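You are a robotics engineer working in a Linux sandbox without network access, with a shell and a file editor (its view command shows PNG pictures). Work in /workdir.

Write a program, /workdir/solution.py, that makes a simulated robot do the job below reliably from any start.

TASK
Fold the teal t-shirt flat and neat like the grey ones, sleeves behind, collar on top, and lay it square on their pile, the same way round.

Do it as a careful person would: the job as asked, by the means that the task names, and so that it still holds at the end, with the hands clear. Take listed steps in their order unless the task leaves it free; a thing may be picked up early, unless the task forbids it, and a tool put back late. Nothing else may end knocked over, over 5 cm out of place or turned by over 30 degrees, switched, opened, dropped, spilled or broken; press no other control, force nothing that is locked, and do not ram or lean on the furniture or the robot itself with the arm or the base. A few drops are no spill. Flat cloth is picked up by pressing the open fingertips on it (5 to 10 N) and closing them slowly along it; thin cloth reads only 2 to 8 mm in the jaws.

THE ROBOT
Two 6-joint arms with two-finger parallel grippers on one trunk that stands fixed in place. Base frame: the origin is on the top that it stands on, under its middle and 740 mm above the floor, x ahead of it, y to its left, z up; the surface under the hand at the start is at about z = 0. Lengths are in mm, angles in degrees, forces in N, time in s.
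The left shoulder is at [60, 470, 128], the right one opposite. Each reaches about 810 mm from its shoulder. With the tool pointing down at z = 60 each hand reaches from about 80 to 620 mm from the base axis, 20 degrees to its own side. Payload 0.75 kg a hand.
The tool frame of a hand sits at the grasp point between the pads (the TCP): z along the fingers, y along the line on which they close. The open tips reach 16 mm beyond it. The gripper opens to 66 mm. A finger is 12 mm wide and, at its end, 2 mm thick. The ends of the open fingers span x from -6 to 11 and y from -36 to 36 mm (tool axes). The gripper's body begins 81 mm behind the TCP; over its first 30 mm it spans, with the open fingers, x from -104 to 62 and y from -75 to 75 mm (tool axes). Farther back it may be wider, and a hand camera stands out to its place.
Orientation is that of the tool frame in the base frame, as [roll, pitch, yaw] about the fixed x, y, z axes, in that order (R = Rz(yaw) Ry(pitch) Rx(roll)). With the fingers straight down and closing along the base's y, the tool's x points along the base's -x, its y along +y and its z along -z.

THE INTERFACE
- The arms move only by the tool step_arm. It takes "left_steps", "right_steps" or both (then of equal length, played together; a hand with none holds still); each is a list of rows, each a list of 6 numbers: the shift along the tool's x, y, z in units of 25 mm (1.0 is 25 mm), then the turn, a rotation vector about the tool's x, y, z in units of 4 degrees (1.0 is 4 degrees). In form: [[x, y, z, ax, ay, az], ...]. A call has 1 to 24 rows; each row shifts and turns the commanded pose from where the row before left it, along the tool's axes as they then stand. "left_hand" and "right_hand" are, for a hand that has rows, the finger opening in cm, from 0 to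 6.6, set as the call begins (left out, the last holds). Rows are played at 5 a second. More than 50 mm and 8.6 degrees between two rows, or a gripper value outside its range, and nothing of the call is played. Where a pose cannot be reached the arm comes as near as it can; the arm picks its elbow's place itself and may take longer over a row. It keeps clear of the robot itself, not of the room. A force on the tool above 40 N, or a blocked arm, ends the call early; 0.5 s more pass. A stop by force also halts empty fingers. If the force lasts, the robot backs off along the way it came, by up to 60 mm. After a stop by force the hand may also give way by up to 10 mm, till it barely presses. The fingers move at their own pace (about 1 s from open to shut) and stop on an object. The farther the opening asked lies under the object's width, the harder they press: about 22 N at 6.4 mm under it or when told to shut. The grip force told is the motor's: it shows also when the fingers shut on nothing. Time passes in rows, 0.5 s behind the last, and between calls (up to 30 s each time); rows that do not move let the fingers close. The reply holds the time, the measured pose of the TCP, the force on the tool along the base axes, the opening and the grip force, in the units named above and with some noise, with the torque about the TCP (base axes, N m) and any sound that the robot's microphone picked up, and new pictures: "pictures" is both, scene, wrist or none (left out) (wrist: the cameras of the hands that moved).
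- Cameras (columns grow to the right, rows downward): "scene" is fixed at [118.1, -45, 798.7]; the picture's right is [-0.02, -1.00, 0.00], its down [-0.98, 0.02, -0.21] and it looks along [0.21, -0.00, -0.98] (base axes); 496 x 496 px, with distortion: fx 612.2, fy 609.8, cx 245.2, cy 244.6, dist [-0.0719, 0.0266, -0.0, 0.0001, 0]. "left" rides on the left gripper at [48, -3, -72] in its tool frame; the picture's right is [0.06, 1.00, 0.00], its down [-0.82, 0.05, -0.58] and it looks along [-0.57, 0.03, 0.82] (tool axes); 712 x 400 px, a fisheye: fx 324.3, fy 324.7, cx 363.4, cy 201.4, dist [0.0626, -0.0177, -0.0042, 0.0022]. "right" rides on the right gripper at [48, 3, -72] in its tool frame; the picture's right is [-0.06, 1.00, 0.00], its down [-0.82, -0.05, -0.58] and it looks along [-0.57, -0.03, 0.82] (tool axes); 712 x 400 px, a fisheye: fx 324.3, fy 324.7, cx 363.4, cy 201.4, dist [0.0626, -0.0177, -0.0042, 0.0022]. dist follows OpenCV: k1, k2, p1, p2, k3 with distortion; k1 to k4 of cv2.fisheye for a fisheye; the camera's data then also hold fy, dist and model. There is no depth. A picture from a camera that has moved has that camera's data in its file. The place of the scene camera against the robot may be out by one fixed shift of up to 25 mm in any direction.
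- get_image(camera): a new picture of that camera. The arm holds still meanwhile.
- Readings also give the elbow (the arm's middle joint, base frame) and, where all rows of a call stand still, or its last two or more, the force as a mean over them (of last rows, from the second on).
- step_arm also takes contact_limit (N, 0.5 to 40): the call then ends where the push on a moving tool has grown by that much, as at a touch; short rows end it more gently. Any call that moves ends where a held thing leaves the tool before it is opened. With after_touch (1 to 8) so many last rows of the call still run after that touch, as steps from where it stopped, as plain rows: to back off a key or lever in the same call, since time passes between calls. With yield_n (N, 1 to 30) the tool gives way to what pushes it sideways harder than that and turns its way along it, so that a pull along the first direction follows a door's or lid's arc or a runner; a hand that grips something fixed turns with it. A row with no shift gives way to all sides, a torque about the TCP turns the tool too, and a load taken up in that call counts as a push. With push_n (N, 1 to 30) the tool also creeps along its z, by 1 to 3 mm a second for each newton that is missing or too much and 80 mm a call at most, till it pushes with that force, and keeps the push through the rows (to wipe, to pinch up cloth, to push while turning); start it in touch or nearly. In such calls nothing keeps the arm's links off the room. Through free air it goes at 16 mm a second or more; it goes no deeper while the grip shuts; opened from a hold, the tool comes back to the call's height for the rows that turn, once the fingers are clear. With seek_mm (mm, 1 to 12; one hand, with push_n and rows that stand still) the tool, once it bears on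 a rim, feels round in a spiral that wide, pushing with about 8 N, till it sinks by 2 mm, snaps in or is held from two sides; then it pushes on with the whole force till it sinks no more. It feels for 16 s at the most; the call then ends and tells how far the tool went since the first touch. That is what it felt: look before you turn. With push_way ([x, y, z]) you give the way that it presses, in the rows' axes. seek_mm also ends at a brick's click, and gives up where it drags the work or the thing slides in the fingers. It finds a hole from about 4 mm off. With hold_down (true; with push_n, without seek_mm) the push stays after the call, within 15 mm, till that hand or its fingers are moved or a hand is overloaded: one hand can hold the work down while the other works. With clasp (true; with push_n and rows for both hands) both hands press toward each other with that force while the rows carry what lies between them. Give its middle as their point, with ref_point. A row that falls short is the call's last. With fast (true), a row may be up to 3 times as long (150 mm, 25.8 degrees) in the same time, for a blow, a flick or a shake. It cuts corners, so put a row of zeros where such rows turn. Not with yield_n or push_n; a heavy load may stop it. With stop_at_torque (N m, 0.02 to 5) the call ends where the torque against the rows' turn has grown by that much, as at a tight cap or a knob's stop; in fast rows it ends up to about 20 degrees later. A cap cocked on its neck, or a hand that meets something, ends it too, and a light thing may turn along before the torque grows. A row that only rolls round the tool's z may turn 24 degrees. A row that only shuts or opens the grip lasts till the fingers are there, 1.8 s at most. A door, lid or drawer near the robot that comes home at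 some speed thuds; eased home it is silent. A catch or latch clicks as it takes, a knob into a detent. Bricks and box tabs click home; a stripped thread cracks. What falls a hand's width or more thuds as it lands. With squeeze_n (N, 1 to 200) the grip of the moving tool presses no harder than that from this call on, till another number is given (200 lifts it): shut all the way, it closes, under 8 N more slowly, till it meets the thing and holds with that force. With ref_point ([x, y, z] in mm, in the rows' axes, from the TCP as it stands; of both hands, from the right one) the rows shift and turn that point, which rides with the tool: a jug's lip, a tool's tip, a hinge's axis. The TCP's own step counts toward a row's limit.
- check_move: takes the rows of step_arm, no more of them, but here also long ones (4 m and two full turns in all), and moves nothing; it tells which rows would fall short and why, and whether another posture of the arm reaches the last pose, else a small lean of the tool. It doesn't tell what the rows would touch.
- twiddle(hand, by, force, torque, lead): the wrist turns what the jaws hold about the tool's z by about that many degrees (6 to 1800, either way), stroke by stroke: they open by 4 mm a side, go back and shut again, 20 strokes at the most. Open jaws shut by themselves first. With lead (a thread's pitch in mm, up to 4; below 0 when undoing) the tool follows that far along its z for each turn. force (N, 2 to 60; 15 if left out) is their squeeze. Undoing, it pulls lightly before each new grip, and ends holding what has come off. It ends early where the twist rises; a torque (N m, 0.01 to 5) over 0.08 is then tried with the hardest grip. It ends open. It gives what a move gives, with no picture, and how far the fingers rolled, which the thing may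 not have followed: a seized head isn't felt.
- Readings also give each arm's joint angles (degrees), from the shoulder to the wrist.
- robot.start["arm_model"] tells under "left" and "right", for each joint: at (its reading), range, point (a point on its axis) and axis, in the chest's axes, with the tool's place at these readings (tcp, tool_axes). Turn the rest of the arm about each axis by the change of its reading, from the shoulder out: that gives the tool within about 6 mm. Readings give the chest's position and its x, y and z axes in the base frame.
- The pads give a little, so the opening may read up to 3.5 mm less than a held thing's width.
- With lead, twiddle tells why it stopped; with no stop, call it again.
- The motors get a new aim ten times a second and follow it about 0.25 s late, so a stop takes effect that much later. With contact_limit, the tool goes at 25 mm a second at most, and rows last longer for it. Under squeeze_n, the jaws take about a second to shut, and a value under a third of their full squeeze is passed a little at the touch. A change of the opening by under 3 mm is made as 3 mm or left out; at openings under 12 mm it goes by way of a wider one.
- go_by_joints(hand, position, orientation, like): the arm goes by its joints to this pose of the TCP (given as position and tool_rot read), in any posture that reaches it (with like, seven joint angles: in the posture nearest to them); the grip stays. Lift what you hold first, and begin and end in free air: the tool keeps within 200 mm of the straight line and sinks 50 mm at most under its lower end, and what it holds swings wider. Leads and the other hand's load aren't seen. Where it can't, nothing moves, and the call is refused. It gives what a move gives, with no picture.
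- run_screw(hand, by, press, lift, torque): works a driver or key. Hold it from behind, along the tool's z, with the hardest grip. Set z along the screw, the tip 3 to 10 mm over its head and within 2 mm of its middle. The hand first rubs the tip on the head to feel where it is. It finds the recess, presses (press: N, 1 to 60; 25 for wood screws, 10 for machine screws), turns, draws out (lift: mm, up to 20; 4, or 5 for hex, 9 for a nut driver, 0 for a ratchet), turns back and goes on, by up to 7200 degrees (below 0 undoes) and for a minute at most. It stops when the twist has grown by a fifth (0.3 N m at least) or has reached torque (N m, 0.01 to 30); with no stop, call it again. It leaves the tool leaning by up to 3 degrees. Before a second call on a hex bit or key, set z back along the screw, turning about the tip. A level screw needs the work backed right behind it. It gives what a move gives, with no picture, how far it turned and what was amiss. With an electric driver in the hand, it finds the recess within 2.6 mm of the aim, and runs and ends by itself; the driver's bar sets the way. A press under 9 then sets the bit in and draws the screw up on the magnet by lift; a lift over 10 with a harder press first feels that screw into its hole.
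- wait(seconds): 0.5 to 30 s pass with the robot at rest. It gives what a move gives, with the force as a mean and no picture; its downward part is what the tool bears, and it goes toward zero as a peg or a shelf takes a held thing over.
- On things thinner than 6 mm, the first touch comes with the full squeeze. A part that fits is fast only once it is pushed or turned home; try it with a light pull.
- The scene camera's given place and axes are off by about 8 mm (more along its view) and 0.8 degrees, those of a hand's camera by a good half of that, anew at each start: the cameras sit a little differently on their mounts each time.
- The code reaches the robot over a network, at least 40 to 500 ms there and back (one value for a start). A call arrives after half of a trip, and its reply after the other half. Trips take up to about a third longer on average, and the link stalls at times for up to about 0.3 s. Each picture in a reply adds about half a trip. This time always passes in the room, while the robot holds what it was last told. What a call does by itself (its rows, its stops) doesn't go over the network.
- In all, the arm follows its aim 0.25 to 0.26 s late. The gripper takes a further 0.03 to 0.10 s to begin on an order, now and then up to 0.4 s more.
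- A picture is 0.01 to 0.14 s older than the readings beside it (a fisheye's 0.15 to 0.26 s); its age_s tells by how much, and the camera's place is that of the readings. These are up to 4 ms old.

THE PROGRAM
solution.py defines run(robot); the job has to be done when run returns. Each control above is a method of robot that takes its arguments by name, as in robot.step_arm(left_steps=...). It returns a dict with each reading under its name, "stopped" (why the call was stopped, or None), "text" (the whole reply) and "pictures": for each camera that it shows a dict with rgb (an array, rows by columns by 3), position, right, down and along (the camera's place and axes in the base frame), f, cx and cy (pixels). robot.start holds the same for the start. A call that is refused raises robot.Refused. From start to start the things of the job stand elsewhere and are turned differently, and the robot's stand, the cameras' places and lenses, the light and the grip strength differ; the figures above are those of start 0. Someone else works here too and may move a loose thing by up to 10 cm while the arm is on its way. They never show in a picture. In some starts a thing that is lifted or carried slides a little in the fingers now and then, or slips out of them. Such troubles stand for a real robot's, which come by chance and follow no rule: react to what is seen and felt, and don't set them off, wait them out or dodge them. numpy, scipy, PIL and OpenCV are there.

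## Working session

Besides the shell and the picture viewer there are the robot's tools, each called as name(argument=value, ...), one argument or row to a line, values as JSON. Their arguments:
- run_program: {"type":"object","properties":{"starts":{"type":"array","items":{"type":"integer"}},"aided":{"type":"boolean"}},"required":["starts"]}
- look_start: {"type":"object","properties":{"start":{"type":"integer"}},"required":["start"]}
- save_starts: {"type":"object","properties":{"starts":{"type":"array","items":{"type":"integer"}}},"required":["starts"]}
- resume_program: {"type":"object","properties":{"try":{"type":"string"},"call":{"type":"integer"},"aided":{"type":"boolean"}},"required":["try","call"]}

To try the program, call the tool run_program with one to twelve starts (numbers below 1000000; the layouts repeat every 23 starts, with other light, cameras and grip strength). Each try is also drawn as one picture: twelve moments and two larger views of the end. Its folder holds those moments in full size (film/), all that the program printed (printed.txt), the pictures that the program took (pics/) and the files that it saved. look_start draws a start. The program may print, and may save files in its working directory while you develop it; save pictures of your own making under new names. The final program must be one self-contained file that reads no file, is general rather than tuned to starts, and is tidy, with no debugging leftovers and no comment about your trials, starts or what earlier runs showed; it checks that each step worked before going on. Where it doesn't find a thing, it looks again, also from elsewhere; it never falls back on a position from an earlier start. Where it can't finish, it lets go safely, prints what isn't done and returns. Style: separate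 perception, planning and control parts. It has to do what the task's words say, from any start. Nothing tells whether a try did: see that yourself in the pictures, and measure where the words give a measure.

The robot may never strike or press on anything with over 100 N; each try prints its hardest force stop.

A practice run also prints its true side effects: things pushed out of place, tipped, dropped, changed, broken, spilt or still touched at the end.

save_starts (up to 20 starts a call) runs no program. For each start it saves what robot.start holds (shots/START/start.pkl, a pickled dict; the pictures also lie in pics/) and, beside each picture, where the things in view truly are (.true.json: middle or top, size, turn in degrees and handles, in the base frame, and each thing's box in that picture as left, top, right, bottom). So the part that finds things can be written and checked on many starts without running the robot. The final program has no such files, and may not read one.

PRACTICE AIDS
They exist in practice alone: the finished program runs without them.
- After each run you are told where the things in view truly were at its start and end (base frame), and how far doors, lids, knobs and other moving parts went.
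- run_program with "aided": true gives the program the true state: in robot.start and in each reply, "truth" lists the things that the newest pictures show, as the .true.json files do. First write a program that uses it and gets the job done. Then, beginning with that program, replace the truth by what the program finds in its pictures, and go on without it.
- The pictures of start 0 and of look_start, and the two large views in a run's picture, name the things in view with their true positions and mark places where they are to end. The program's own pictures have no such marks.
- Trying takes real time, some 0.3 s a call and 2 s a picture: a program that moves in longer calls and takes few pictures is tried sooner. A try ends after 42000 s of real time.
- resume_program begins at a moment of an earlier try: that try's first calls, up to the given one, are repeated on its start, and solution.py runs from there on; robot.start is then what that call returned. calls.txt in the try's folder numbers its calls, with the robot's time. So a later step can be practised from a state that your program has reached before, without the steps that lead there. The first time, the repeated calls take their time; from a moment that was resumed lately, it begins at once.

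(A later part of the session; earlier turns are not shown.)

```bash
cd /workdir && sed -n '461,$p' dev/sol.py
```

```text
class CrossFold:
    """A fold across the strip: each hand pinches its line just inside one edge."""
    cloth_top = 9.
    pinches = Pinch(62, ALL_LAYERS), Pinch(66, ALL_LAYERS), Pinch(66, ONE_LAYER)
    line = 0.                           # u of the fold
    INSET = 18.

    def __init__(self, seen):
        left = seen['left'].point(self.line, seen['left'].edges(self.line)[0] - self.INSET)
        right = seen['right'].point(self.line, self.INSET - seen['right'].edges(self.line)[1])
        self.yaw = seen['scene'].yaw
        crowding = max(0, 168 - np.linalg.norm(left - right))
        self.grips = {'left': Grip(left, self.yaw - 90, 12 + .3 * crowding),
                      'right': Grip(right, self.yaw - 90, -.25 * crowding)}

    def hands(self, along, z, leans=(0, 0), aside=0.):
        """The line moved toward the hem and to the left; a lean points the fingers toward the hem."""
        shift = along * heading(self.yaw) + aside * heading(self.yaw + 90)
        return {hand: pose(grip.xy + shift, z, grip.yaw, grip.pitch, lean)
                for (hand, grip), lean in zip(self.grips.items(), leans)}

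    def approach(self):
        return [self.hands(0, 90)]


class HemTuck(CrossFold):
    """The line is drawn back toward the collar till the hem hangs, and laid down over it again."""
    line = 385.

    def swing(self, along, z, lean):
        return self.hands(along, z, (lean, lean))

    def lift(self):
        return self.hands(-20, 45)

    def carry(self):
        return [Leg([self.swing(-155, 110, -38)] * 2, 22),
                Leg([self.swing(*stop) for stop in (
                    (-142, 83, -38), (-87, 74, -33), (-37, 51, -28), (2, 14, -22))], 18)]

    def leave(self):
        return self.swing(22, 70, -10)


class HalfFold(CrossFold):
    """The line goes in an arc about the tucked end, which draws the upper half over the lower.

    The upper half is laid a little to the right, since the tow draws it to the left.
    """
    line = 228.
    SHEAR = 34.

    def lift(self):
        return self.hands(4, 45)

    def carry(self):
        lower = HemTuck.line - self.line
        stops = []
        for angle in (40, 65, 90, 115, 140, 158, 170):
            along = lower - (lower + 6) * heading(angle)[0]
            stops.append(self.hands(along, 10 + min(lower + 6, 140) * heading(angle)[1],
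                                    (np.interp(angle, [40, 130], [0, -22]), 0),
                                    -self.SHEAR * np.clip(along / (2 * lower - 60), 0, 1)))
        return [Leg(stops, 25)]


Stage = namedtuple('Stage', 'name sizes level fold')
FLAT = Stage('flat', (UNFOLDED,) * 5, 3., LeftSide)
ONE_SIDE = Stage('one side under', (106., 96.) + (UNFOLDED,) * 3, 5., RightSide)
STRIP = Stage('both sides under', (110., 98., 100., 75., UNFOLDED), 7., HemTuck)
TUCKED = Stage('hem under', (110., 98., 100., 75., 390.), 9., HalfFold)
ON_PILE = Stage('on the pile', (110., 98., 100., 75., 235.), PILE_TOP + 14, None)


def unlikeness(match, stage):
    """How badly a fitted shirt agrees with the picture and with the sizes that the stage should have."""
    return misfit(match) + .002 * np.maximum(np.abs(np.subtract(match.thing.sizes, stage.sizes)) - 15, 0).sum()


def trailing(corners, yaw):
    """Steps along a polyline for the packet's far left corner, with the yaw that the packet takes on.

    Like a trailer, it swings till its middle follows the corner.
    """
    corner_angle, swing_length = 41., 145.
    marks = np.append(0, np.cumsum(np.linalg.norm(np.diff(corners, axis=0), axis=1)))
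    along = np.linspace(0, marks[-1], int(np.ceil(marks[-1] / 20)) + 1)
    points = np.column_stack([np.interp(along, marks, column) for column in np.transpose(corners)])
    steps = []
    for step, point in zip(np.diff(points, axis=0), points[1:]):
        settled = bearing(step) - corner_angle
        remains = np.tan(np.radians(yaw - settled) / 2) * np.exp(-np.linalg.norm(step) / swing_length)
        yaw = settled + 2 * np.degrees(np.arctan(remains))
        steps.append((point, yaw))
    return steps


def towing(xy, z, yaw):
    return pose(xy, z, yaw - 90, 0, -20)


def tow_end(pile):
    """Where the pinched corner of the packet belongs."""
    return pile.point(PILE_LENGTH / 2 - 8, PILE_WIDTH / 2 - 6)


def tow_way(start, yaw, pile):
    """The left hand's poses that draw the packet over the pile's edge and leave it square on top."""
    end, high = tow_end(pile), PILE_TOP + 56
    aside = heading(bearing(end - start) + 90)
    ways = [trailing([start, (start + end) / 2 + bow * aside, end], yaw) for bow in range(-80, 81, 4)]
    way = min(ways, key=lambda steps: abs(wrapped(steps[-1][1] - pile.yaw)))
    if abs(wrapped(way[-1][1] - pile.yaw)) > 12:
        raise Unfinished('the pile is turned so that the shirt cannot be drawn square onto it')
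    heights = np.interp(range(len(way)), [0, 5, len(way) - 5, len(way) - 1], [35, high, high, PILE_TOP + 21])
    return [towing(xy, z, turned) for (xy, turned), z in zip(way, heights)]


def overview(xy):
    """The left hand's pose for a look down at xy."""
    return pose(np.add(xy, (-10, 85)), 300, -90, -18)


# ---------------------------------------------------------------------------------------------
# Control
# ---------------------------------------------------------------------------------------------

WIDE, AJAR = 66., 26.                   # finger openings
PRESS = 9.                              # N on the cloth


def between(start, stops, pace, turn):
    """Evenly spaced steps from start through the stops, each a dict of poses by hand."""
    steps = []
    for stop in stops:
        turns = {hand: Rotation.from_matrix(start[hand].axes.T @ to.axes).as_rotvec() for hand, to in stop.items()}
        count = max(1, *(int(np.ceil(max(np.linalg.norm(to.tip - start[hand].tip) / pace,
                                         np.degrees(np.linalg.norm(turns[hand])) / turn))) for hand, to in stop.items()))
        steps += [{hand: Pose(start[hand].tip + share * (to.tip - start[hand].tip),
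                              start[hand].axes @ Rotation.from_rotvec(share * turns[hand]).as_matrix())
                   for hand, to in stop.items()} for share in np.arange(1, count + 1) / count]
        start = stop
    return steps


def row(start, end):
    shift = end.tip - start.tip - TCP_TO_TIP * (end.axes[:, 2] - start.axes[:, 2])
    turn = Rotation.from_matrix(start.axes.T @ end.axes).as_rotvec(degrees=True)
    return [float(value) for value in (*(start.axes.T @ shift / 25), *(turn / 4))]


class Arms:
    """Moves the hands through poses. The rows are relative, so it keeps track of what is commanded."""

    def __init__(self, robot):
        self.robot, self.reading = robot, robot.start
        self.aim = {hand: self.measured(hand, rounding=5) for hand in HANDS}

    def measured(self, hand, rounding=.1):
        angles = rounding * np.round(np.array(self.reading[f'{hand}_tool_rot']) / rounding)
        axes = Rotation.from_euler('xyz', angles, degrees=True).as_matrix()
        return Pose(np.array(self.reading[f'{hand}_position']) + TCP_TO_TIP * axes[:, 2], axes)

    def gap(self, hand):
        return self.reading[f'{hand}_finger_gap']

    def support(self, hand):
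        return self.reading[f'{hand}_force'][2]

    def picture(self, camera):
        return self.robot.get_image(camera=camera)['pictures'][camera]

    def move(self, stops, pace=46, rest=0, opening=None, **options):
        """Go through the stops at pace mm a row. A call that ends early is taken up where the hands are."""
        hands = list(stops[0])
        wanted = [{hand: reachable(hand, to) for hand, to in step.items()} for step in between(self.aim, stops, pace, 8)]
        wanted += wanted[-1:] * rest
        if opening is not None:
            options.update({f'{hand}_hand': opening / 10 for hand in hands})
        setbacks = 0
        while wanted:
            wanted = between(self.aim, wanted, 47, 8.4)
            steps, wanted = wanted[:24], wanted[24:]
            rows = {f'{hand}_steps': [row(one[hand], other[hand]) for one, other in zip([self.aim] + steps, steps)]
                    for hand in hands}
            self.reading = {**self.reading, **self.robot.step_arm(**rows, **options)}
            self.aim.update(steps[-1])
            trouble = self.reading['stopped'] or next(
                (words for words in ('out of reach', 'short by') if words in self.reading['text']), None)
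            if trouble:
                self.aim.update({hand: self.measured(hand) for hand in hands})
                setbacks += 1
                if setbacks > 5 or 'force' in trouble or 'blocked' in trouble:
                    raise Blocked(f'a move was stopped: {trouble}')
                away = np.array([sum(np.linalg.norm(step[hand].tip - self.aim[hand].tip) for hand in hands)
                                 for step in steps])
                wanted = steps[np.flatnonzero(away < away.min() + 1)[-1] + 1:] + wanted

    def stay(self, hands, rows, **options):
        self.move([{hand: self.aim[hand] for hand in hands}] * rows, **options)

    def settle(self, stop):
        """Move by what the readings lack of the stop: the soft joints leave the hands short of their aim."""
        self.aim.update({hand: Pose(self.measured(hand).tip, self.aim[hand].axes) for hand in stop})
        self.move([stop], pace=15)

    def pinch(self, grips, cloth_top, opening):
        """Press the open fingertips on the cloth till they are felt to bear, and close them along it."""
        self.move([{hand: above(grip, cloth_top + 12) for hand, grip in grips.items()}], pace=15, opening=opening)
        self.settle({hand: above(grip, cloth_top + 5) for hand, grip in grips.items()})
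        idle = {hand: self.support(hand) for hand in grips}
        for _ in range(3):
            self.stay(idle, 6, push_n=PRESS)
            idle = {hand: force for hand, force in idle.items() if self.support(hand) - force < .6 * PRESS}
            if not idle:
                break
        self.stroke(grips, 0)

    def stroke(self, hands, opening):
        """Move the pressed fingers along the cloth. The aim then lies deeper than they do."""
        self.move([{hand: shifted(self.aim[hand], z=.1 * step) for hand in hands} for step in range(1, 7)], opening=opening)
        for hand in hands:
            axes = self.aim[hand].axes
            self.aim[hand] = Pose(self.measured(hand).tip + 12 * axes[:, 2], axes)

    def let_go(self, hands):
        self.stay(hands, 1, opening=AJAR)

    def rise(self, hands, by=60):
        self.move([{hand: shifted(self.aim[hand], z=by) for hand in hands}], pace=30)

    def look(self, stop):
        """Go there with open fingers, and return the pictures of those hands."""
        self.move([stop], rest=2, opening=WIDE)
        return {hand: self.picture(hand) for hand in stop}


# ---------------------------------------------------------------------------------------------
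# The job
# ---------------------------------------------------------------------------------------------

class Moved(Unfinished):
    """A thing is not where it was seen."""


class Lost(Unfinished):
    """A hand has no cloth in it."""


class Job:
    def __init__(self, robot):
        self.arms = Arms(robot)
        self.motif = None

    def model(self, stage, yaw):
        return Shirt(np.zeros(2), yaw, stage.sizes, (stage.level,), self.motif)

    def table_pictures(self):
        """Pictures of the table, first from the fixed camera and then from each hand."""
        self.arms.move([PARKED], rest=1)
        for _ in range(2):
            yield 'scene', self.arms.picture('scene')
        for hand, side in zip(HANDS, (1, -1)):
            picture = self.arms.look({hand: camera_on((300, -100, 0), 450, -90 * side, 70)})[hand]
            self.arms.move([PARKED])
            yield hand, picture

    def survey(self, stages):
        """Find the shirt, and which of these stages it is at."""
        for camera, picture in self.table_pictures():
            view = View(picture, self.model(stages[0], 0.), (300, 0), 480)
            if view.found.sum() * view.CELL ** 2 < 20000:
                continue
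            matches = []
            for stage in stages:
                shirt = self.model(stage, 90.)
                shirt = shirt.moved(view.cells[view.found].mean(0) - shirt.point(230, 0))
                shirt = search(view, shirt, 130, range(-180, 180, 6) if stage is FLAT else range(-30, 31, 6))
                matches.append((fit(view, shirt, FROM_AFAR if camera == 'scene' else FROM_ABOVE), stage))
            match, stage = min(matches, key=lambda entry: unlikeness(*entry))
            if unlikeness(match, stage) < .1:
                if stage is FLAT:
                    self.motif = read_motif(view, match.thing)
                return stage, replace(match.thing, yaw=wrapped(match.thing.yaw), motif=self.motif)
        raise Unfinished('the shirt is not seen lying flat')

    def close_look(self, hand, picture, thing, reach=0):
        """The thing as it lies under this hand; with a reach, it is first searched for that far round."""
        view = View(picture, thing, self.arms.measured(hand).tip[:2], 150)
        if view.found.any():
            match = fit(view, search(view, thing, reach, [0]) if reach else thing, FROM_NEAR)
            if misfit(match) < .25:
                return match.thing
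        raise Moved('a thing is not where it was seen')

    def by_its_print(self, shirt):
        """The shirt, shifted to where a close look finds its print: the fixed camera may be centimetres out."""
        for _ in range(3 if shirt.motif else 0):
            spot = shirt.point(*shirt.motif.middle())
            picture = self.arms.look({'right': pose(spot + [10, 0], 60, 0)})['right']
            shift = self.close_look('right', picture, shirt, 54).point(*shirt.motif.middle()) - spot
            shirt = shirt.moved(shift)
            if np.linalg.norm(shift) < 15:
                break
        return shirt

    def home_in(self, fold, seen, hands):
        """Hover over the grips and correct them by each hand's own picture, till the hands are over them."""
        plan = fold(seen)
        for _ in range(3):
            hovering = {hand: above(plan.grips[hand], fold.cloth_top + 45) for hand in hands}
            for hand, picture in self.arms.look(hovering).items():
                seen[hand] = self.close_look(hand, picture, seen[hand])
            plan = fold(seen)
            if all(np.linalg.norm(plan.grips[hand].xy - hovering[hand].tip[:2]) < 15 for hand in hands):
                return plan
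        raise Moved('the shirt does not stay where it is seen')

    def take_hold(self, fold, shirt):
        """Pinch the fold's line and lift it a little. A hand with too little cloth spreads it and tries again."""
        seen = dict.fromkeys(('scene', *HANDS), self.by_its_print(shirt))
        self.arms.rise(['right'], 50)
        self.arms.move(fold(seen).approach(), opening=WIDE)
        hands = HANDS
        for pinch in fold.pinches:
            plan = self.home_in(fold, seen, hands)
            self.arms.pinch({hand: plan.grips[hand] for hand in hands}, fold.cloth_top, pinch.opening)
            hands = [hand for hand in hands if self.arms.gap(hand) < pinch.least_gap]
            if not hands:
                self.carry([plan.lift()], 30)
                return plan
            self.arms.stroke(hands, pinch.opening)
            self.arms.rise(hands, 70)
        raise Lost('the fingers do not get hold of the cloth')

    def carry(self, stops, pace):
        self.arms.move(stops, pace)
        if any(self.arms.gap(hand) < ONE_LAYER for hand in stops[0]):
            raise Lost('the cloth slipped out of the fingers')

    def make(self, fold, shirt):
        """Make the fold; the hands are still shut at its end."""
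        plan = self.take_hold(fold, shirt)
        for leg in plan.carry():
            self.carry(*leg)
        return plan

    def fold_sides_and_hem(self):
        stages = [FLAT, ONE_SIDE, STRIP, TUCKED]
        for _ in range(8):
            stage, shirt = self.survey(stages)
            if stage is TUCKED:
                return shirt
            try:
                plan = self.make(stage.fold, shirt)
                self.arms.let_go(HANDS)
                self.arms.move([plan.leave()])
            except (Moved, Lost, Blocked):
                self.withdraw()
        raise Unfinished('the sides and the hem do not stay folded under')

    def pile_from_above(self, spot):
        picture = self.arms.look({'left': overview(spot)})['left']
        pile = Pile(np.array(spot, float), 0.)
        view = View(picture, pile, spot, 330)
        if not view.found.any():
            return None
        pile = search(view, pile, 240, range(-90, 90, 6))
        view = View(picture, pile, pile.xy, 180)
        match = fit(view, collar_forward(view, pile), FROM_ABOVE)
        return match.thing if misfit(match) < .3 and match.area > .5 * PILE_LENGTH * PILE_WIDTH else None

    def find_pile(self):
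        """The pile as the left hand finds it at its two left corners, and as it shows from above."""
        for spot in ((420, 440), (420, 440), (380, 640), (420, 240)):
            seen = self.pile_from_above(spot)
            if seen and np.linalg.norm(seen.xy - spot) > 40:
                spot = seen.xy
                seen = self.pile_from_above(spot)
            if not seen:
                continue
            try:
                corners, pile = [], seen
                for u in (-PILE_LENGTH / 2 + 30, PILE_LENGTH / 2 - 10):
                    hovering = towing(pile.point(u, PILE_WIDTH / 2 - 17), PILE_TOP + 45, pile.yaw)
                    pile = self.close_look('left', self.arms.look({'left': hovering})['left'], pile, 48)
                    corners.append(pile.point(u, PILE_WIDTH / 2))
            except Moved:
                continue
            finally:
                self.arms.rise(['left'], 80)
            turn = wrapped(bearing(corners[1] - corners[0]) - pile.yaw)
            return pile.moved(0., turn, corners[1]), seen, spot
        raise Unfinished('the pile of grey shirts is not found')

    def tow(self, yaw, pile):
        """The left hand, which still holds the fold, draws the packet onto the pile."""
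        self.arms.let_go(['right'])
        watching = camera_on((380, 320, 30), 480, 80, 38)
        self.arms.move([{'right': shifted(self.arms.aim['right'], y=-10, z=60)}, {'right': watching}])
        way = tow_way(self.arms.measured('left').tip[:2], yaw, pile)
        self.carry([{'left': step} for step in way[:-2]], 30)
        shift = tow_end(self.close_look('left', self.arms.picture('left'), pile, 36)) - tow_end(pile)
        self.carry([{'left': shifted(way[-1], *shift)}], 20)
        self.arms.let_go(['left'])
        self.arms.move([{'left': shifted(self.arms.aim['left'], x=10, z=70)}], pace=30)

    def inspect(self, pile, spot):
        picture = self.arms.look({'left': overview(spot)})['left']
        shirt = self.model(ON_PILE, pile.yaw)
        shirt = shirt.moved(pile.xy - shirt.point(112, 0))
        view = View(picture, shirt, pile.xy, 240)
        if not view.found.any():
            raise Unfinished('the shirt is not seen on the pile')
        match = fit(view, search(view, shirt, 100, range(-30, 31, 6)), FROM_ABOVE)
        return match

    def withdraw(self):
        self.arms.let_go(HANDS)
        self.arms.rise(HANDS)

    def do(self):
        shirt = self.fold_sides_and_hem()
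        pile, seen, spot = self.find_pile()
        self.arms.move([{'left': PARKED['left']}])
        plan = self.make(HalfFold, shirt)
        self.tow(plan.yaw, pile)
        self.inspect(seen, spot)


def run(robot):
    job = Job(robot)
    try:
        job.do()
        print('The shirt is folded and lies on the pile.')
    except (Unfinished, robot.Refused) as trouble:
        print(f'Not done: {trouble}.')
        try:
            job.withdraw()
        except (Unfinished, robot.Refused):
            print('The hands could not be drawn clear.')
```

```bash
cd /workdir && cat dev/har.py dev/mk.sh dev/fake.py dev/ed.py; cat tmp/queue.txt; ls; ls dev
```

```text
# ======================= development harness (not part of the final program) =======================
import builtins, sys, time, traceback, pickle
_LOG = sys.stdout if 'fake' in sys.argv[0] else open('log.txt', 'w')
def log(*a): builtins.print(*a, file=_LOG, flush=True)
_S = dict(n=0, pic=0, t0=time.time(), job=None, truth=None)
def _who():
    names = [f.name for f in traceback.extract_stack() if not f.name.startswith(('_', '<')) and f.name not in ('run', 'do', 'move', 'call', 'main', 'stay')]
    return '/'.join(names[-2:])
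def _truth(r):
    o = []
    for t in r.get('truth', []):
        if 'grey' in t['name']: o.append(f"GREY {t['centre']} {t['yaw']}")
        elif t['name'].startswith('teal'): o.append('TRUTH ' + str({k: v for k, v in t.items() if k not in ('name', 'box')}).replace('.0,', ',').replace('.0]', ']'))
    for l in sorted(o):
        if l not in (_S['truth'] or []): log('   ', l)
    if o: _S['truth'] = o
class _Spy:
    def __init__(s, r): s.r = r; s.start = r.start; s.Refused = r.Refused; _truth(r.start)
    def __getattr__(s, name):
        def call(**k):
            r = getattr(s.r, name)(**k); _S['n'] += 1
            o = f"[{_S['n']}] {_who()} {name if name != 'step_arm' else len(k.get('left_steps') or k.get('right_steps'))} t={r.get('clock')} rt={time.time() - _S['t0']:.0f}"
            if name == 'step_arm':
                for h in HANDS:
                    if h + '_steps' in k:
                        R = Rotation.from_euler('xyz', r[h + '_tool_rot'], degrees=True).as_matrix()
                        o += f" | {h[0]} {np.round(np.array(r[h + '_position']) + 16 * R[:, 2]).astype(int)} F={np.round(r[h + '_force']).astype(int)} gap={r[h + '_finger_gap']} gf={r[h + '_gripper_force']} sl={np.degrees(R[2, 1]):.1f} M={np.array(r[h + '_moment']) @ R[:, 0]:.2f}"
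                for ln in r.get('text', '').split('\n'):
                    if not ln.startswith(('left_', 'right_', 'clock', 'chest', 'left joints', 'right joints')): o += '\n    TEXT ' + ln[:300]
            log(o); _truth(r); return r
        return call
_fit = fit
def fit(view, thing, doubt):
    m = _fit(view, thing, doubt); t = m.thing; _S['pic'] += 1
    log(f"    FIT {_S['pic']} {type(t).__name__} xy={t.xy.round()} yaw={t.yaw:.1f} sizes={[round(v) for v in t.sizes]} spill={m.spill:.0f} lack={m.lack:.0f} area={m.area:.0f} mis={misfit(m):.3f}")
    if misfit(m) < .06 or 'survey' not in _who():
        im = np.clip(view.rgb[:, :, ::-1] * np.where(view.seen, 1.25, .6)[..., None], 0, 255).astype(np.uint8)
        P = np.dstack([view.cells, np.full(view.cells.shape[:2], view.z)]).reshape(-1, 3)
        ins = (view.distance(t, P) < 0).reshape(view.seen.shape)
        im[view.found & ~ndimage.binary_erosion(view.found)] = (255, 255, 255); im[ins & ~ndimage.binary_erosion(ins, border_value=1)] = (0, 0, 255)
        c = len(im) // 2; im = im[::-1, ::-1].copy(); cv2.drawMarker(im, (c, c), (0, 255, 255), 0, 8)
        cv2.imwrite(f"fit{_S['pic']:03d}_{_S['n']:03d}_{_who().split('/')[0]}.jpg", im)
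    return m
_close = Job.close_look
def _close_look(self, hand, picture, thing, *a):
    t = _close(self, hand, picture, thing, *a); c = self.arms.measured(hand).tip[:2]
    log(f"    NEAR {hand} tip at uv={t.local(c).round()} expected {thing.local(c).round()}"); return t
Job.close_look = _close_look
def _variant():
    import fcntl, os
    if _LOG is sys.stdout: return os.environ.get('V', '')
    with open('/workdir/tmp/queue.txt', 'r+') as f:
        fcntl.flock(f, fcntl.LOCK_EX); L = f.read().split('\n'); f.seek(0); f.truncate(); f.write('\n'.join(L[1:]))
    return L[0]
_run = run
def run(robot):
    v = _variant()
    if v: log('VARIANT', v); print('variant', v); exec(v, globals())
    try: _run(_Spy(robot))
    except Exception: log(traceback.format_exc()); raise
#!/bin/bash
cd /workdir; cat dev/sol.py dev/har.py $1 > solution.py
"""dry run with drawn pictures: S=start python3 dev/fake.py"""
import sys, json, pickle, os, numpy as np, cv2
from scipy.spatial.transform import Rotation as Rot
os.makedirs('/workdir/tmp/fake',exist_ok=True); os.chdir('/workdir/tmp/fake'); os.system('rm -f *.jpg')
import types; M=types.ModuleType('solution'); sys.modules['solution']=M; exec(open('/workdir/solution.py').read(),M.__dict__)
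L={}; exec(open('/workdir/dev/lib.py').read(),L)
class Fake:
    class Refused(Exception): pass
    def __init__(s,start=int(os.environ.get('S',13))):
        s.start=pickle.load(open(f'/workdir/shots/{start}/start.pkl','rb'))
        T=json.load(open(f'/workdir/shots/{start}/pics/000_left.true.json'))['things']
        n,a,l,_,yaw=L['shirt_frame'](T[0]); P=([t['centre'] for t in T if 'grey' in t['name']]+[[430,408,31]])[0]
        c=M.DistanceMap.cells(); s.motif=M.DistanceMap((abs(c[...,0]-207)<25)&(abs(c[...,1])<22))
        s.shirt=M.Shirt(n,yaw,M.FLAT.sizes,(3,),s.motif); s.pile=M.Pile(np.array(P[:2],float),1.); s.k=0
        s.p={h:(np.array(s.start[h+'_position']),L['tool'](0)) for h in M.HANDS}; s.t=0; s.gap={h:66 for h in M.HANDS}; s.far=False
    def reply(s):
        r=dict(s.start); r['clock']=round(s.t,1); r['text']='clock'
        for h,(p,R) in s.p.items(): r[h+'_position']=list(p.round(1)); r[h+'_tool_rot']=list(Rot.from_matrix(R).as_euler('xyz',degrees=True)); r[h+'_finger_gap']=s.gap[h]
        return r
    def step_arm(s,**k):
        n=0;o=''
        for h in s.p:
            if h+'_hand' in k:
                assert h+'_steps' in k
                if h=='left' and s.gap[h]<9 and k[h+'_hand']>1 and s.far:
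                    s.k+=1; s.far=False
                    st,xy,yaw=[(M.ONE_SIDE,(250,-348),92),(M.STRIP,(262,-348),92),(M.TUCKED,(262,-328),93),(M.ON_PILE,s.pile.point(-112,float(os.environ.get('E',0))),1),(M.ON_PILE,s.pile.point(-112,0),1)][min(4,s.k-1)]
                    s.shirt=M.Shirt(np.array(xy,float),yaw,st.sizes,(st.level,),s.motif)
                s.gap[h]=max(6.6 if np.random.rand()>float(os.environ.get('MISS',0)) else 0,k[h+'_hand']*10)
            p,R=s.p[h]; Q=[]; cl=999; po=999; assert len(k.get(h+'_steps',[0]))in range(1,25)
            for row in k.get(h+'_steps',[]):
                row=np.array(row); assert np.linalg.norm(row[:3])<=2.001 and np.linalg.norm(row[3:])<=2.15,row
                p=p+R@row[:3]*25; R=R@Rot.from_rotvec(row[3:]*4,degrees=True).as_matrix(); Q.append(L['joints'](h,p,R)); at=M.Pose(p+16*R[:,2],R)
                cl=min(cl,(at.tip+M.GRIPPER_CORNERS@R.T)[:,2].min()); po=min(po,M.mast_clearance(h,at))
                if h=='left' and s.gap[h]<9 and (at.tip[2]>80 or s.k>=4): s.far=True
            s.p[h]=(p,R); n=max(n,len(Q))
            if Q and (np.abs(Q)[:,3].max()>160 or np.max(Q,0)[4]>118 or np.abs(Q)[:,5].max()>165 or cl<30 or po<40): o+=f" {h[0]} j5 {np.abs(Q)[:,3].max():.0f} j6 {np.max(Q,0)[4]:.0f} j7 {np.min(Q,0)[5]:.0f}..{np.max(Q,0)[5]:.0f} clear {cl:.0f} pole {po:.0f}"
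        s.t+=n*.2+.6
        if o: print('WARN',o)
        return s.reply()
    def get_image(s,camera):
        c=dict(s.start['pictures'][camera]); E=Rot.from_rotvec([.5,-.4,.4],degrees=True).as_matrix(); eye=c['position']+[22,-15,8]
        if camera!='scene':
            p0=np.array(s.start[camera+'_position']); R0=L['rpy'](s.start[camera+'_tool_rot']); p,R=s.p[camera]; D=R@R0.T
            c['position']=p+D@(c['position']-p0)
            for a in('right','down','along'): c[a]=D@c[a]
            E=Rot.from_rotvec([3,-2.5,2],degrees=True).as_matrix(); tip=p+16*R[:,2]; eye=tip+E@(c['position']-tip)+[0,0,3]
            print('    true uv',s.shirt.local(tip[:2]).round(),s.pile.local(tip[:2]).round())
        H,W=c['rgb'].shape[:2]; v,u=np.mgrid[:H,:W]; x=(u-c['cx'])/c['f']; y=(v-c['cy'])/c['fy']; r=np.hypot(x,y)+1e-9; k=c['dist']
        t=np.linspace(0,1.4 if camera!='scene' else .7,300); rr=t*np.polyval([*k[3::-1],1],t*t) if camera!='scene' else np.tan(t)*np.polyval([k[1],k[0],1],np.tan(t)**2)
        th=np.interp(r,rr,t); d=np.stack([np.sin(th)*x/r,np.sin(th)*y/r,np.cos(th)],-1)@np.array([c['right'],c['down'],c['along']])@E.T
        hit=lambda z:eye[:2]+d[...,:2]*(z-eye[2])/np.minimum(d[...,2:],-1e-3)
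        im=np.zeros((H,W,3),np.uint8); im[:]=(150,125,65)
        for z in (5,20,38): im[s.pile.distance(hit(z))<0]=(95,95,95)
        q=s.pile.local(hit(41)); im[(abs(np.hypot(q[...,0]+115,q[...,1])-60)<2)&(q[...,0]>-115)]=(70,70,70)
        z=s.shirt.levels[0]; im[M.replace(s.shirt,motif=None).distance(hit(z))<0]=(190,180,160); im[s.shirt.distance(hit(z))<0]=(60,95,97)
        c['rgb']=im; r=s.reply(); r['pictures']={camera:c}; return r
    def wait(s,**k): return s.reply()
M.run(Fake())
s=open('/workdir/dev/sol.py').read()
def rep(a,b):
    global s
    assert s.count(a)==1,(s.count(a),a); s=s.replace(a,b); open('/workdir/dev/sol.py','w').write(s)
def span(a,b,new):
    global s
    assert s.count(a)==1,(s.count(a),a); i=s.index(a); j=s.index(b,i+1); s=s[:i]+new+s[j:]; open('/workdir/dev/sol.py','w').write(s)
dev
pics
runs
shots
solution.py
start0
tmp
tools_m.py
all.sh
b.sh
dry.py
e1.py
e10.py
e11.py
e12.py
e13.py
e14.py
e15.py
e16.py
e17.py
e18.py
e19.py
e2.py
e20.py
e21.py
e22.py
e23.py
e24.py
e25.py
e26.py
e27.py
e3.py
e4.py
e5.py
e6.py
e7.py
e8.py
e9.py
ed.py
ev.py
f1.py
fake.py
grid.py
har.py
hem.py
last.sh
lib.py
mk.sh
mont.py
ops.py
ops2.py
ortho.py
pt.py
sc.sh
shear.py
side.py
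sol.py
sol_047.py
sum.py
sv.py
t1.py
t2.py
tr.py
trip.sh
v.sh
x1.py
```

```bash
cd /workdir && cat dev/t2.py dev/ev.py dev/sum.py dev/grid.py dev/sv.py dev/f1.py; ls runs | tail -14; ls runs/047* | head -60
```

```text
import sys,glob,json,pickle,numpy as np,cv2
sys.path.insert(0,'/workdir/dev'); from sol import *; from t1 import load; from f1 import calls,loc
st=pickle.load(open('/workdir/shots/3/start.pkl','rb')); MOUNT={}
for h in HANDS:
    p=st['pictures'][h]; R=Rotation.from_euler('xyz',st[h+'_tool_rot'],degrees=True).as_matrix()
    MOUNT[h]=(R.T@np.array([p['right'],p['down'],p['along']]).T,R.T@(p['position']-np.array(st[h+'_position']))-[0,0,16])
def hand_of(p,h):
    R=np.array([p['right'],p['down'],p['along']]).T@MOUNT[h][0].T; return Pose(p['position']-R@MOUNT[h][1],R)
if __name__=='__main__':
  I=[]; T=[]
  for d in sorted(glob.glob('/workdir/runs/04[67]_*')):
    o=d[-3:]; S={}
    for h in HANDS:
        F=sorted(glob.glob(f'{d}/pics/*_{h}.png'))[:4]; sh=[]
        for f in F:
            p=load(f); at=hand_of(p,h); c=HandCamera(p,at,66); sh.append(c.shift)
            if f==F[0]:
                q=c.corrected(p,at,66); im=np.clip(p['rgb'][:,:,::-1]*1.4,0,255).astype(np.uint8).copy()
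                for t,s in zip(q['fingertips'],(-1,1)): cv2.polylines(im,[(t+np.array(FINGER_END)*[s,1]).round().astype(np.int32)],False,(0,0,255))
                I.append(im[90:220,170:560])
        S[h]=np.median(sh,0)@MOUNT[h][0].T; o+=f" {h[0]} {S[h].round(1)} dev {np.abs(sh-np.median(sh,0)).max(1).round(1)}"
    C=calls(d); g=[c['lg'] for c in C if c['name']=='pinch/stroke' and 'lg' in c][2:]
    k=next(i for i,c in enumerate(C) if 'r' in c and c['r'][2]>380); sv=next(c for c in C[k:] if c['fits']); sz=min(sv['fits'],key=lambda f:f[3])[2]
    print(o,'edge',sz[:2],'lgap %.1f'%np.mean(g)); T.append([*S['left'],*S['right'],*sz[:2],np.mean(g)])
  print(np.corrcoef(np.transpose(T))[6:,:6].round(2),np.mean(T,0).round(1),np.std(T,0).round(1))
  cv2.imwrite('/workdir/tmp/o.png',np.vstack([np.hstack(I[i:i+4]) for i in range(20,44,4)]))
"""final packet against the top slab: edge errors (+ = beyond the pile's edge), sizes, slab drag"""
import os,sys,glob,re,numpy as np
rows=[]
for run in sys.argv[1:]:
  for d in sorted(glob.glob(f'/workdir/runs/{run}_start*'),key=lambda s:int(s.split('start')[1])):
    top=[];low=[];t=None;var='';tip=None
    for l in open(d+'/log.txt'):
        if l.startswith('PATTING') and not os.environ.get('AFTER'): break
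        if l.startswith('VARIANT'): var=l[8:].strip()
        m=re.search(r'GREY (\[.*\]) (\S+)',l)
        if m: c=eval(m.group(1)); (top if c[2]>20 else low).append((np.array(c[:2]),float(m.group(2))-90))
        if 'TRUTH' in l: t=eval(l.split('TRUTH')[1])
        m=re.search(r'tow/let_go.*\| l \[ *(\S+) +(\S+)',l)
        if m: tip=np.array([float(m.group(1)),float(m.group(2))])
    if tip is None: print(d.split('start')[1],'no tow',var); continue
    c,a=top[-1]; r=np.radians(a); R=np.array([[np.cos(r),np.sin(r)],[-np.sin(r),np.cos(r)]]); f=lambda p:R@(np.array(p[:2])-c)
    C=sorted(map(f,t['corners']),key=lambda p:p[0]); C=np.array(sorted(C[:2],key=lambda p:-p[1])+sorted(C[2:],key=lambda p:-p[1])); n=f(t['neck'])
    P=np.vstack([C,[f(p) for p in t['own_corners']],n-[12,0]]); lo,hi=P.min(0),P.max(0)
    e=np.array([-122-lo[0],hi[0]-122,hi[1]-107.5,-107.5-lo[1]]); hd=np.degrees(np.arctan2(*(C[2:].mean(0)-n)[::-1]))
    ok=np.abs(e).max()<=25 and abs(hi[0]-lo[0]-244)<=25 and abs(hi[1]-lo[1]-215)<=25
    drag=c-top[0][0]; rows.append([*e,*(hi-lo),n[1],hd,*drag,*(tip-top[0][0])])
    print('%5s y%3d near%4d far%4d left%4d right%4d  %3dx%3d | v %4d %4d %4d %4d | neckv%4d hd%5.1f drag%4d%4d %2d° tip%4d%4d z%d %s %s'%(d.split('start')[1],top[0][0][1],*e,*(hi-lo),*C[:,1],n[1],hd,*drag,a-top[0][1],*(tip-top[0][0]),t['top_z'],'ok ' if ok else 'BAD',var))
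print('mean',np.mean(rows,0).round()); print('sd  ',np.std(rows,0).round())
import sys,glob,re
for d in sorted(glob.glob(f'/workdir/runs/{sys.argv[1]}_start*'),key=lambda s:int(s.split('start')[1])):
    L=open(d+'/log.txt').read().split('\n'); o=[]; prev=''; fits=[]; tz=''
    for l in L+['[0] end']:
        if l.startswith('VARIANT'): o.append(l[8:]+'\n   ')
        if 'TRUTH' in l: tz=re.search(r"top_z': (\d+)",l).group(1)
        m=re.match(r'    FIT \d+ Shirt .*yaw=(\S+) sizes=(\[.*\]) spill=(\d+) lack=(\d+).*mis=(\S+)',l)
        if m and 'table_pictures' in prev: fits.append((float(m.group(5)),m.group(1),eval(m.group(2)),m.group(3),m.group(4)))
        if l.startswith('['):
            if fits:
                f=min(fits); sz=[v for v in f[2] if v<590]; fits=[]
                if sz: o.append(f"[{','.join(map(str,sz))} s{f[3]} l{f[4]} z{tz}]")
            if re.search(r'pinch/stroke',l): o.append('/'.join(re.findall(r'gap=(\S+)',l)))
            prev=l
    print(d.split('start')[1],' '.join(o), re.findall(r'rt=(\d+)',' '.join(L))[-1]+'s')
"""grid.py RUN cam idx,idx.. x0 x1 y0 y1 z res : ortho views, one column a start, idx = n-th picture of that camera (negative from the end)"""
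import sys,glob,numpy as np,cv2
sys.path.insert(0,'/workdir/dev'); from ortho import ortho
run,cam,idx=sys.argv[1:4]; a=[float(v) for v in sys.argv[4:10]]; ims=[]
D=sorted(glob.glob(f'/workdir/runs/{run}_start*'),key=lambda s:int(s.split('start')[1]))
if len(sys.argv)>10: D=[d for d in D if d.split('start')[1] in sys.argv[10].split(',')]
for i in idx.split(','):
    for d in D:
        F=sorted(glob.glob(f'{d}/pics/*_{cam}.png'))
        try: o=ortho(F[int(i)],*a)
        except IndexError: o=0*ortho(F[0],*a)
        cv2.putText(o,d.split('start')[1],(o.shape[1]-50,o.shape[0]-5),0,.55,(0,255,255),2); ims.append(o)
c=max(1,min(1600//ims[0].shape[1],len(D)))
if c<len(D): c=int(np.ceil(len(D)/np.ceil(len(D)/c)))
while len(ims)%c: ims.append(0*ims[0])
cv2.imwrite('/workdir/tmp/o.png',np.vstack([np.hstack(ims[i:i+c]) for i in range(0,len(ims),c)]))
import glob,cv2,numpy as np,sys
R=[]
for d in sorted(glob.glob(f'/workdir/runs/{sys.argv[1]}_start*'),key=lambda s:int(s.split('start')[1])):
    im=cv2.resize(np.clip(cv2.imread(d+'/film.png')[740:880,830:1090][::-1,::-1]*1.35,0,255).astype(np.uint8),None,fx=1.5,fy=1.5,interpolation=cv2.INTER_CUBIC)
    cv2.putText(im,d.split('start')[1],(5,200),0,.6,(0,0,255),2); R.append(im)
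while len(R)%4: R.append(0*R[0])
cv2.imwrite('/workdir/tmp/o2.png',np.vstack([np.hstack(R[i:i+4]) for i in range(0,len(R),4)]))
import sys,glob,re,numpy as np
def calls(d):
    C=[]
    for l in open(d+'/log.txt'):
        if l.startswith('['):
            c=dict(name=l.split()[1],line=l,truth=C[-1]['truth'] if C else None,fits=[])
            for h,p,F,g in re.findall(r'\| ([lr]) \[([^\]]*)\] F=\[([^\]]*)\] gap=(\S+)',l): c[h]=np.array(p.split(),float); c[h+'F']=np.array(F.split(),float); c[h+'g']=float(g)
            C.append(c)
        elif 'TRUTH' in l and C: C[-1]['truth']=eval(l.split('TRUTH')[1])
        elif 'FIT' in l:
            m=re.search(r'xy=\[([^\]]*)\] yaw=(\S+) sizes=(\[.*\]) .*mis=(\S+)',l); C[-1]['fits'].append((np.array(m[1].split(),float),float(m[2]),eval(m[3]),float(m[4])))
    return C
def loc(p,o,a):
    a=np.radians(a); d=np.array(p[:2])-np.array(o[:2]); return np.array([d@[np.cos(a),np.sin(a)],d@[-np.sin(a),np.cos(a)]])
if __name__=='__main__':
  R=[]
  for d in sorted(sum((glob.glob(f'/workdir/runs/{r}_start*') for r in sys.argv[1:]),[])):
    C=calls(d); k=next(i for i,c in enumerate(C) if 'r' in c and c['r'][2]>380)
    j=max(i for i in range(k) if C[i]['fits']); f=C[j]['fits'][-1]
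    if len(C[j]['fits'])<2: continue
    press,close,lift,hang,laid,rel=C[k-3:k+3]; n=lambda c:np.array(c['truth']['neck']); s=lambda c:np.array(c['truth']['own_corners'][2])
    sv=next(c for c in C[k:] if c['fits']); sz=min(sv['fits'],key=lambda f:f[3])[2]
    yaw=np.degrees(np.arctan2(*(np.mean(press['truth']['own_corners'][:2],0)-n(press))[1::-1]))
    row=[*loc(close['r'],f[0],f[1]),loc(close['r'],n(press),yaw)[1],loc(n(close),n(press),yaw)[1],loc(s(close),s(press),yaw)[1],close['rg'],hang['rg'],np.linalg.norm(n(hang)-hang['r']),np.linalg.norm(s(hang)-hang['r']),n(laid)[0]-laid['r'][0],s(laid)[0]-laid['r'][0],n(rel)[0]-s(rel)[0],sz[0]]
    R.append(row); print(d[-3:],' '.join('%5.1f'%v if i in(5,6) else '%4d'%v for i,v in enumerate(row)))
  print('       u vfit vtru dneck dslv gap gap hangN hangS laidN laidS slv edge'); R=np.array(R); print(R.mean(0).round()); print(R.std(0).round(1)); print(np.corrcoef(R.T)[-1].round(2))
046_start136
046_start137
047_start138
047_start139
047_start140
047_start141
047_start142
047_start143
047_start144
047_start145
047_start146
047_start147
047_start157
047_start158
runs/047_start138:
calls.txt
film
film.png
fit001_002_survey.jpg
fit005_004_close_look.jpg
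fit006_006_close_look.jpg
fit007_011_close_look.jpg
fit008_011_close_look.jpg
fit010_022_survey.jpg
fit013_024_close_look.jpg
fit014_026_close_look.jpg
fit015_031_close_look.jpg
fit016_031_close_look.jpg
fit019_041_survey.jpg
fit020_041_survey.jpg
fit021_043_close_look.jpg
fit022_045_close_look.jpg
fit023_050_close_look.jpg
fit024_050_close_look.jpg
fit025_053_close_look.jpg
fit026_053_close_look.jpg
fit030_064_survey.jpg
fit031_066_pile_from_above.jpg
fit032_068_close_look.jpg
fit033_070_close_look.jpg
fit034_074_close_look.jpg
fit035_076_close_look.jpg
fit036_081_close_look.jpg
fit037_081_close_look.jpg
fit038_091_close_look.jpg
fit039_096_inspect.jpg
fit040_106_inspect.jpg
log.txt
pics
printed.txt
solution.py

runs/047_start139:
calls.txt
film
film.png
fit001_002_survey.jpg
fit005_004_close_look.jpg
fit006_006_close_look.jpg
fit007_011_close_look.jpg
fit008_011_close_look.jpg
fit010_022_survey.jpg
fit013_024_close_look.jpg
fit014_026_close_look.jpg
fit015_031_close_look.jpg
fit016_031_close_look.jpg
fit019_041_survey.jpg
fit020_041_survey.jpg
fit021_043_close_look.jpg
fit022_045_close_look.jpg
fit023_050_close_look.jpg
fit024_050_close_look.jpg
fit028_061_survey.jpg
fit029_063_pile_from_above.jpg
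```

```bash
cd /workdir && grep -n "" runs/047_start157/log.txt | sed -n '/RightSide\|take_hold/p' | head -0; grep -E '^\[' runs/047_start157/log.txt | cut -c1-230 | sed -n 28,50p; python3 dev/sum.py 047; python3 dev/ev.py 047
```

```text
[28] look/picture get_image t=None rt=610
[29] look/picture get_image t=None rt=611
[30] home_in/look 3 t=60.4 rt=612 | l [308 124  51] F=[-2  4 -1] gap=65.6 gf=0.0 sl=-0.4 M=-0.09 | r [ 357 -304   51] F=[1 1 0] gap=65.9 gf=0.0 sl=0.6 M=-0.09
[31] look/picture get_image t=None rt=613
[32] look/picture get_image t=None rt=614
[33] take_hold/pinch 3 t=62.6 rt=616 | l [311 117  22] F=[ 1 -2  1] gap=41.6 gf=0.0 sl=-0.3 M=0.06 | r [ 358 -304   21] F=[0 1 1] gap=41.9 gf=0.0 sl=0.1 M=-0.04
[34] pinch/settle 1 t=63.5 rt=619 | l [311 115  10] F=[0 0 2] gap=41.6 gf=0.1 sl=-0.3 M=0.05 | r [ 357 -301    8] F=[0 0 2] gap=41.9 gf=0.1 sl=0.1 M=-0.07
[35] take_hold/pinch 6 t=65.9 rt=652 | l [313 112   0] F=[-1  1 14] gap=41.0 gf=0.1 sl=0.2 M=-0.17 | r [ 359 -300    2] F=[-1 -1 12] gap=41.3 gf=0.1 sl=-0.3 M=-0.08
[36] pinch/stroke 6 t=72.6 rt=779 | l [317 113  -1] F=[ 4 -2 13] gap=4.2 gf=2.2 sl=0.5 M=0.02 | r [ 358 -300    2] F=[-2  0  9] gap=6.1 gf=3.1 sl=-0.2 M=0.06
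[37] take_hold/carry 3 t=74.5 rt=804 | l [283 119  42] F=[ 0  0 -2] gap=0.0 gf=15.9 sl=-1.0 M=-0.02 | r [ 333 -305   53] F=[ 1  1 -2] gap=3.5 gf=20.1 sl=1.2 M=0.10
[38] withdraw/let_go 1 t=75.8 rt=822 | l [284 119  42] F=[ 0 -1 -2] gap=25.9 gf=0.0 sl=-0.9 M=0.06 | r [ 333 -305   53] F=[ 0 -1 -2] gap=25.6 gf=0.0 sl=1.3 M=0.07
[39] withdraw/rise 2 t=76.9 rt=824 | l [284 117 101] F=[ 0  0 -2] gap=25.9 gf=0.0 sl=-0.8 M=-0.02 | r [ 332 -304  112] F=[ 0  0 -1] gap=25.6 gf=0.0 sl=1.5 M=0.07
[40] survey/table_pictures 8 t=79.2 rt=827 | l [257 397 208] F=[ 3 -1  1] gap=25.9 gf=0.1 sl=-0.3 M=-0.08 | r [ 220 -472  304] F=[ 0  0 -2] gap=25.6 gf=0.1 sl=1.0 M=0.09
[41] table_pictures/picture get_image t=None rt=828
[42] table_pictures/picture get_image t=None rt=834
[43] by_its_print/look 12 t=88.3 rt=840 | r [ 266 -143   67] F=[-1 -3  0] gap=65.6 gf=0.2 sl=-0.6 M=-0.09
[44] look/picture get_image t=None rt=841
[45] by_its_print/look 3 t=90.0 rt=843 | r [ 245 -134   64] F=[2 3 0] gap=65.6 gf=0.1 sl=-1.0 M=0.10
[46] look/picture get_image t=None rt=844
[47] take_hold/rise 2 t=91.5 rt=845 | r [ 244 -134  108] F=[ 0  0 -3] gap=65.6 gf=0.1 sl=-1.4 M=-0.05
[48] make/take_hold 12 t=94.8 rt=847 | l [313 132 102] F=[-2  3 -1] gap=65.9 gf=0.1 sl=-0.7 M=-0.06 | r [ 347 -300  103] F=[ 2  2 -1] gap=65.6 gf=0.1 sl=1.4 M=-0.08
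[49] home_in/look 4 t=96.4 rt=849 | l [316 129  56] F=[ 1 -1  1] gap=65.9 gf=0.0 sl=-0.4 M=0.07 | r [ 347 -301   60] F=[-1  0  1] gap=65.6 gf=0.1 sl=0.4 M=-0.06
[50] look/picture get_image t=None rt=850
138 3.4/4.8 [102,99 s0 l22 z21] 6.2/3.6 [109,106,104,77 s0 l0 z25] 7.6/8.1 [106,110,107,73,390 s0 l106 z37] 6.7/8.4 2635s
139 4.3/5.0 [108,87 s0 l0 z23] 4.7/4.7 [114,94,96,70,474 s0 l4 z23] 6.2/6.8 [118,98,96,79,391 s0 l0 z38] 7.4/7.8 1911s
140 5.7/4.9 [104,96 s0 l0 z22] 5.2/3.9 [110,96,101,73 s0 l0 z25] 7.0/7.0 [110,95,102,78,386 s0 l0 z35] 4.2/7.0 3.9 4.9 3397s
141 5.7/3.3 [111,89 s0 l0 z22] 5.1/6.0 [119,96,95,71 s0 l0 z27] 6.0/7.5 [118,106,97,75,390 s0 l63 z42] 8.1/6.9 2666s
142 3.6/3.1 [126,108 s0 l0 z24] 5.6/2.9 [135,112,94,78 s104 l0 z25] 6.6/6.6 [131,124,108,67,398 s106 l47 z34] 6.8/6.0 2553s
143 5.3/4.0 [106,93 s0 l0 z28] 3.3/5.7 [105,96,107,83 s9 l9 z25] 5.5/7.3 [101,111,116,82,387 s0 l0 z33] 7.5/6.4 2322s
144 5.6/4.6 [112,98 s0 l0 z22] 4.3/4.0 [120,101,103,88 s0 l0 z23] 4.3/6.6 5.9 [118,112,109,79,385 s0 l2 z33] 5.9/7.3 2939s
145 5.0/4.3 [114,95 s0 l27 z24] 3.9/5.0 [123,114,98,78 s0 l0 z26] 6.2/6.9 [114,108,97,67,392 s0 l108 z35] 6.4/7.4 2506s
146 3.9/4.8 [101,91 s0 l0 z24] 4.5/4.2 [103,96,95,84 s58 l0 z29] 6.7/6.4 [106,95,99,82,387 s0 l135 z32] 6.4/6.7 2261s
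147 4.2/5.5 [105,95 s0 l0 z22] 5.5/4.2 [111,102,97,82 s0 l7 z25] 7.2/7.6 [103,100,103,73,373 s0 l14 z34] 6.8/6.3 2654s
157 4.2/5.1 [108,99 s0 l0 z27] 4.2/6.1 [45,94 s925 l1836 z35] [87,101 s94 l4403 z35] 2.6/5.1 4.8 [109,101,118,83 s58 l14 z31] 8.6/6.7 [109,101,110,84,394 s0 l0 z40] 7.0/7.0 3158s
158 4.8/3.9 [106,94 s0 l18 z21] 6.0/4.2 [109,98,111,92 s0 l0 z27] 4.4/6.1 3.4 3.1 [104,102,114,77,372 s0 l0 z36] 4.1/7.5 3.2 3.6 3538s
  138 y408 near   3 far   3 left  20 right -13  250x222 | v  128  -87   99  -94 | neckv  29 hd -6.8 drag   8   6 -1° tip 114  88 z79 ok  
  139 y408 near  -1 far   2 left  18 right  -7  245x226 | v  126  -95   85  -99 | neckv  12 hd -5.1 drag   0   0  0° tip 104  84 z76 ok  
  140 y408 near  -1 far  -3 left  12 right -18  239x209 | v  120  -89   84  -78 | neckv  19 hd -4.4 drag   1   0  0° tip  99  90 z82 ok  
  141 y408 near   0 far  -3 left   7 right  -7  239x215 | v  115 -100   97  -91 | neckv  -2 hd  1.3 drag   0   0  0° tip 101  83 z81 ok  
  142 y408 near   4 far   0 left  -3 right  58  249x269 | v  103 -165   96 -116 | neckv -38 hd  6.9 drag   1   0  0° tip 111  88 z70 BAD 
  143 y358 near   2 far  -4 left  -3 right   3  242x215 | v  104 -111   98  -98 | neckv   6 hd -1.8 drag   0   0  0° tip 101  92 z74 ok  
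  144 y408 near -10 far   9 left  -1 right   7  242x220 | v  105 -115  100  -95 | neckv  -5 hd  2.0 drag   0   0  0° tip 114  91 z75 ok  
  145 y408 near  14 far   3 left  18 right  -4  262x229 | v  126 -103  103  -90 | neckv  14 hd -1.9 drag  15  11 -3° tip 130  96 z82 ok  
  146 y408 near  -4 far   0 left  13 right  -9  240x219 | v  121  -98  105  -84 | neckv  22 hd -3.2 drag   0   0  0° tip 109  87 z77 ok  
  147 y458 near   6 far  -6 left   9 right  -1  244x222 | v  116 -106   91 -101 | neckv   2 hd -1.8 drag   6   4  0° tip 109  90 z81 ok  
  157 y508 near  11 far   0 left   5 right  15  254x236 | v  110 -123  112  -94 | neckv   0 hd  2.5 drag   1   0  0° tip  99  93 z78 ok  
  158 y408 near   0 far   1 left  12 right   9  245x237 | v  120 -100   84 -116 | neckv  21 hd -9.7 drag   0   0  0° tip 108  85 z79 ok  
mean [  2.   0.   9.   3. 246. 227.   7.  -2.   3.   2. 108.  89.]
sd   [ 7.  4.  8. 19.  6. 15. 17.  4.  4.  3.  8.  4.]
```

```bash
cd /workdir && python3 dev/grid.py 047 left -2 250 620 200 640 55 1.15 && python3 dev/sv.py 047
```

```text
(no output)
```

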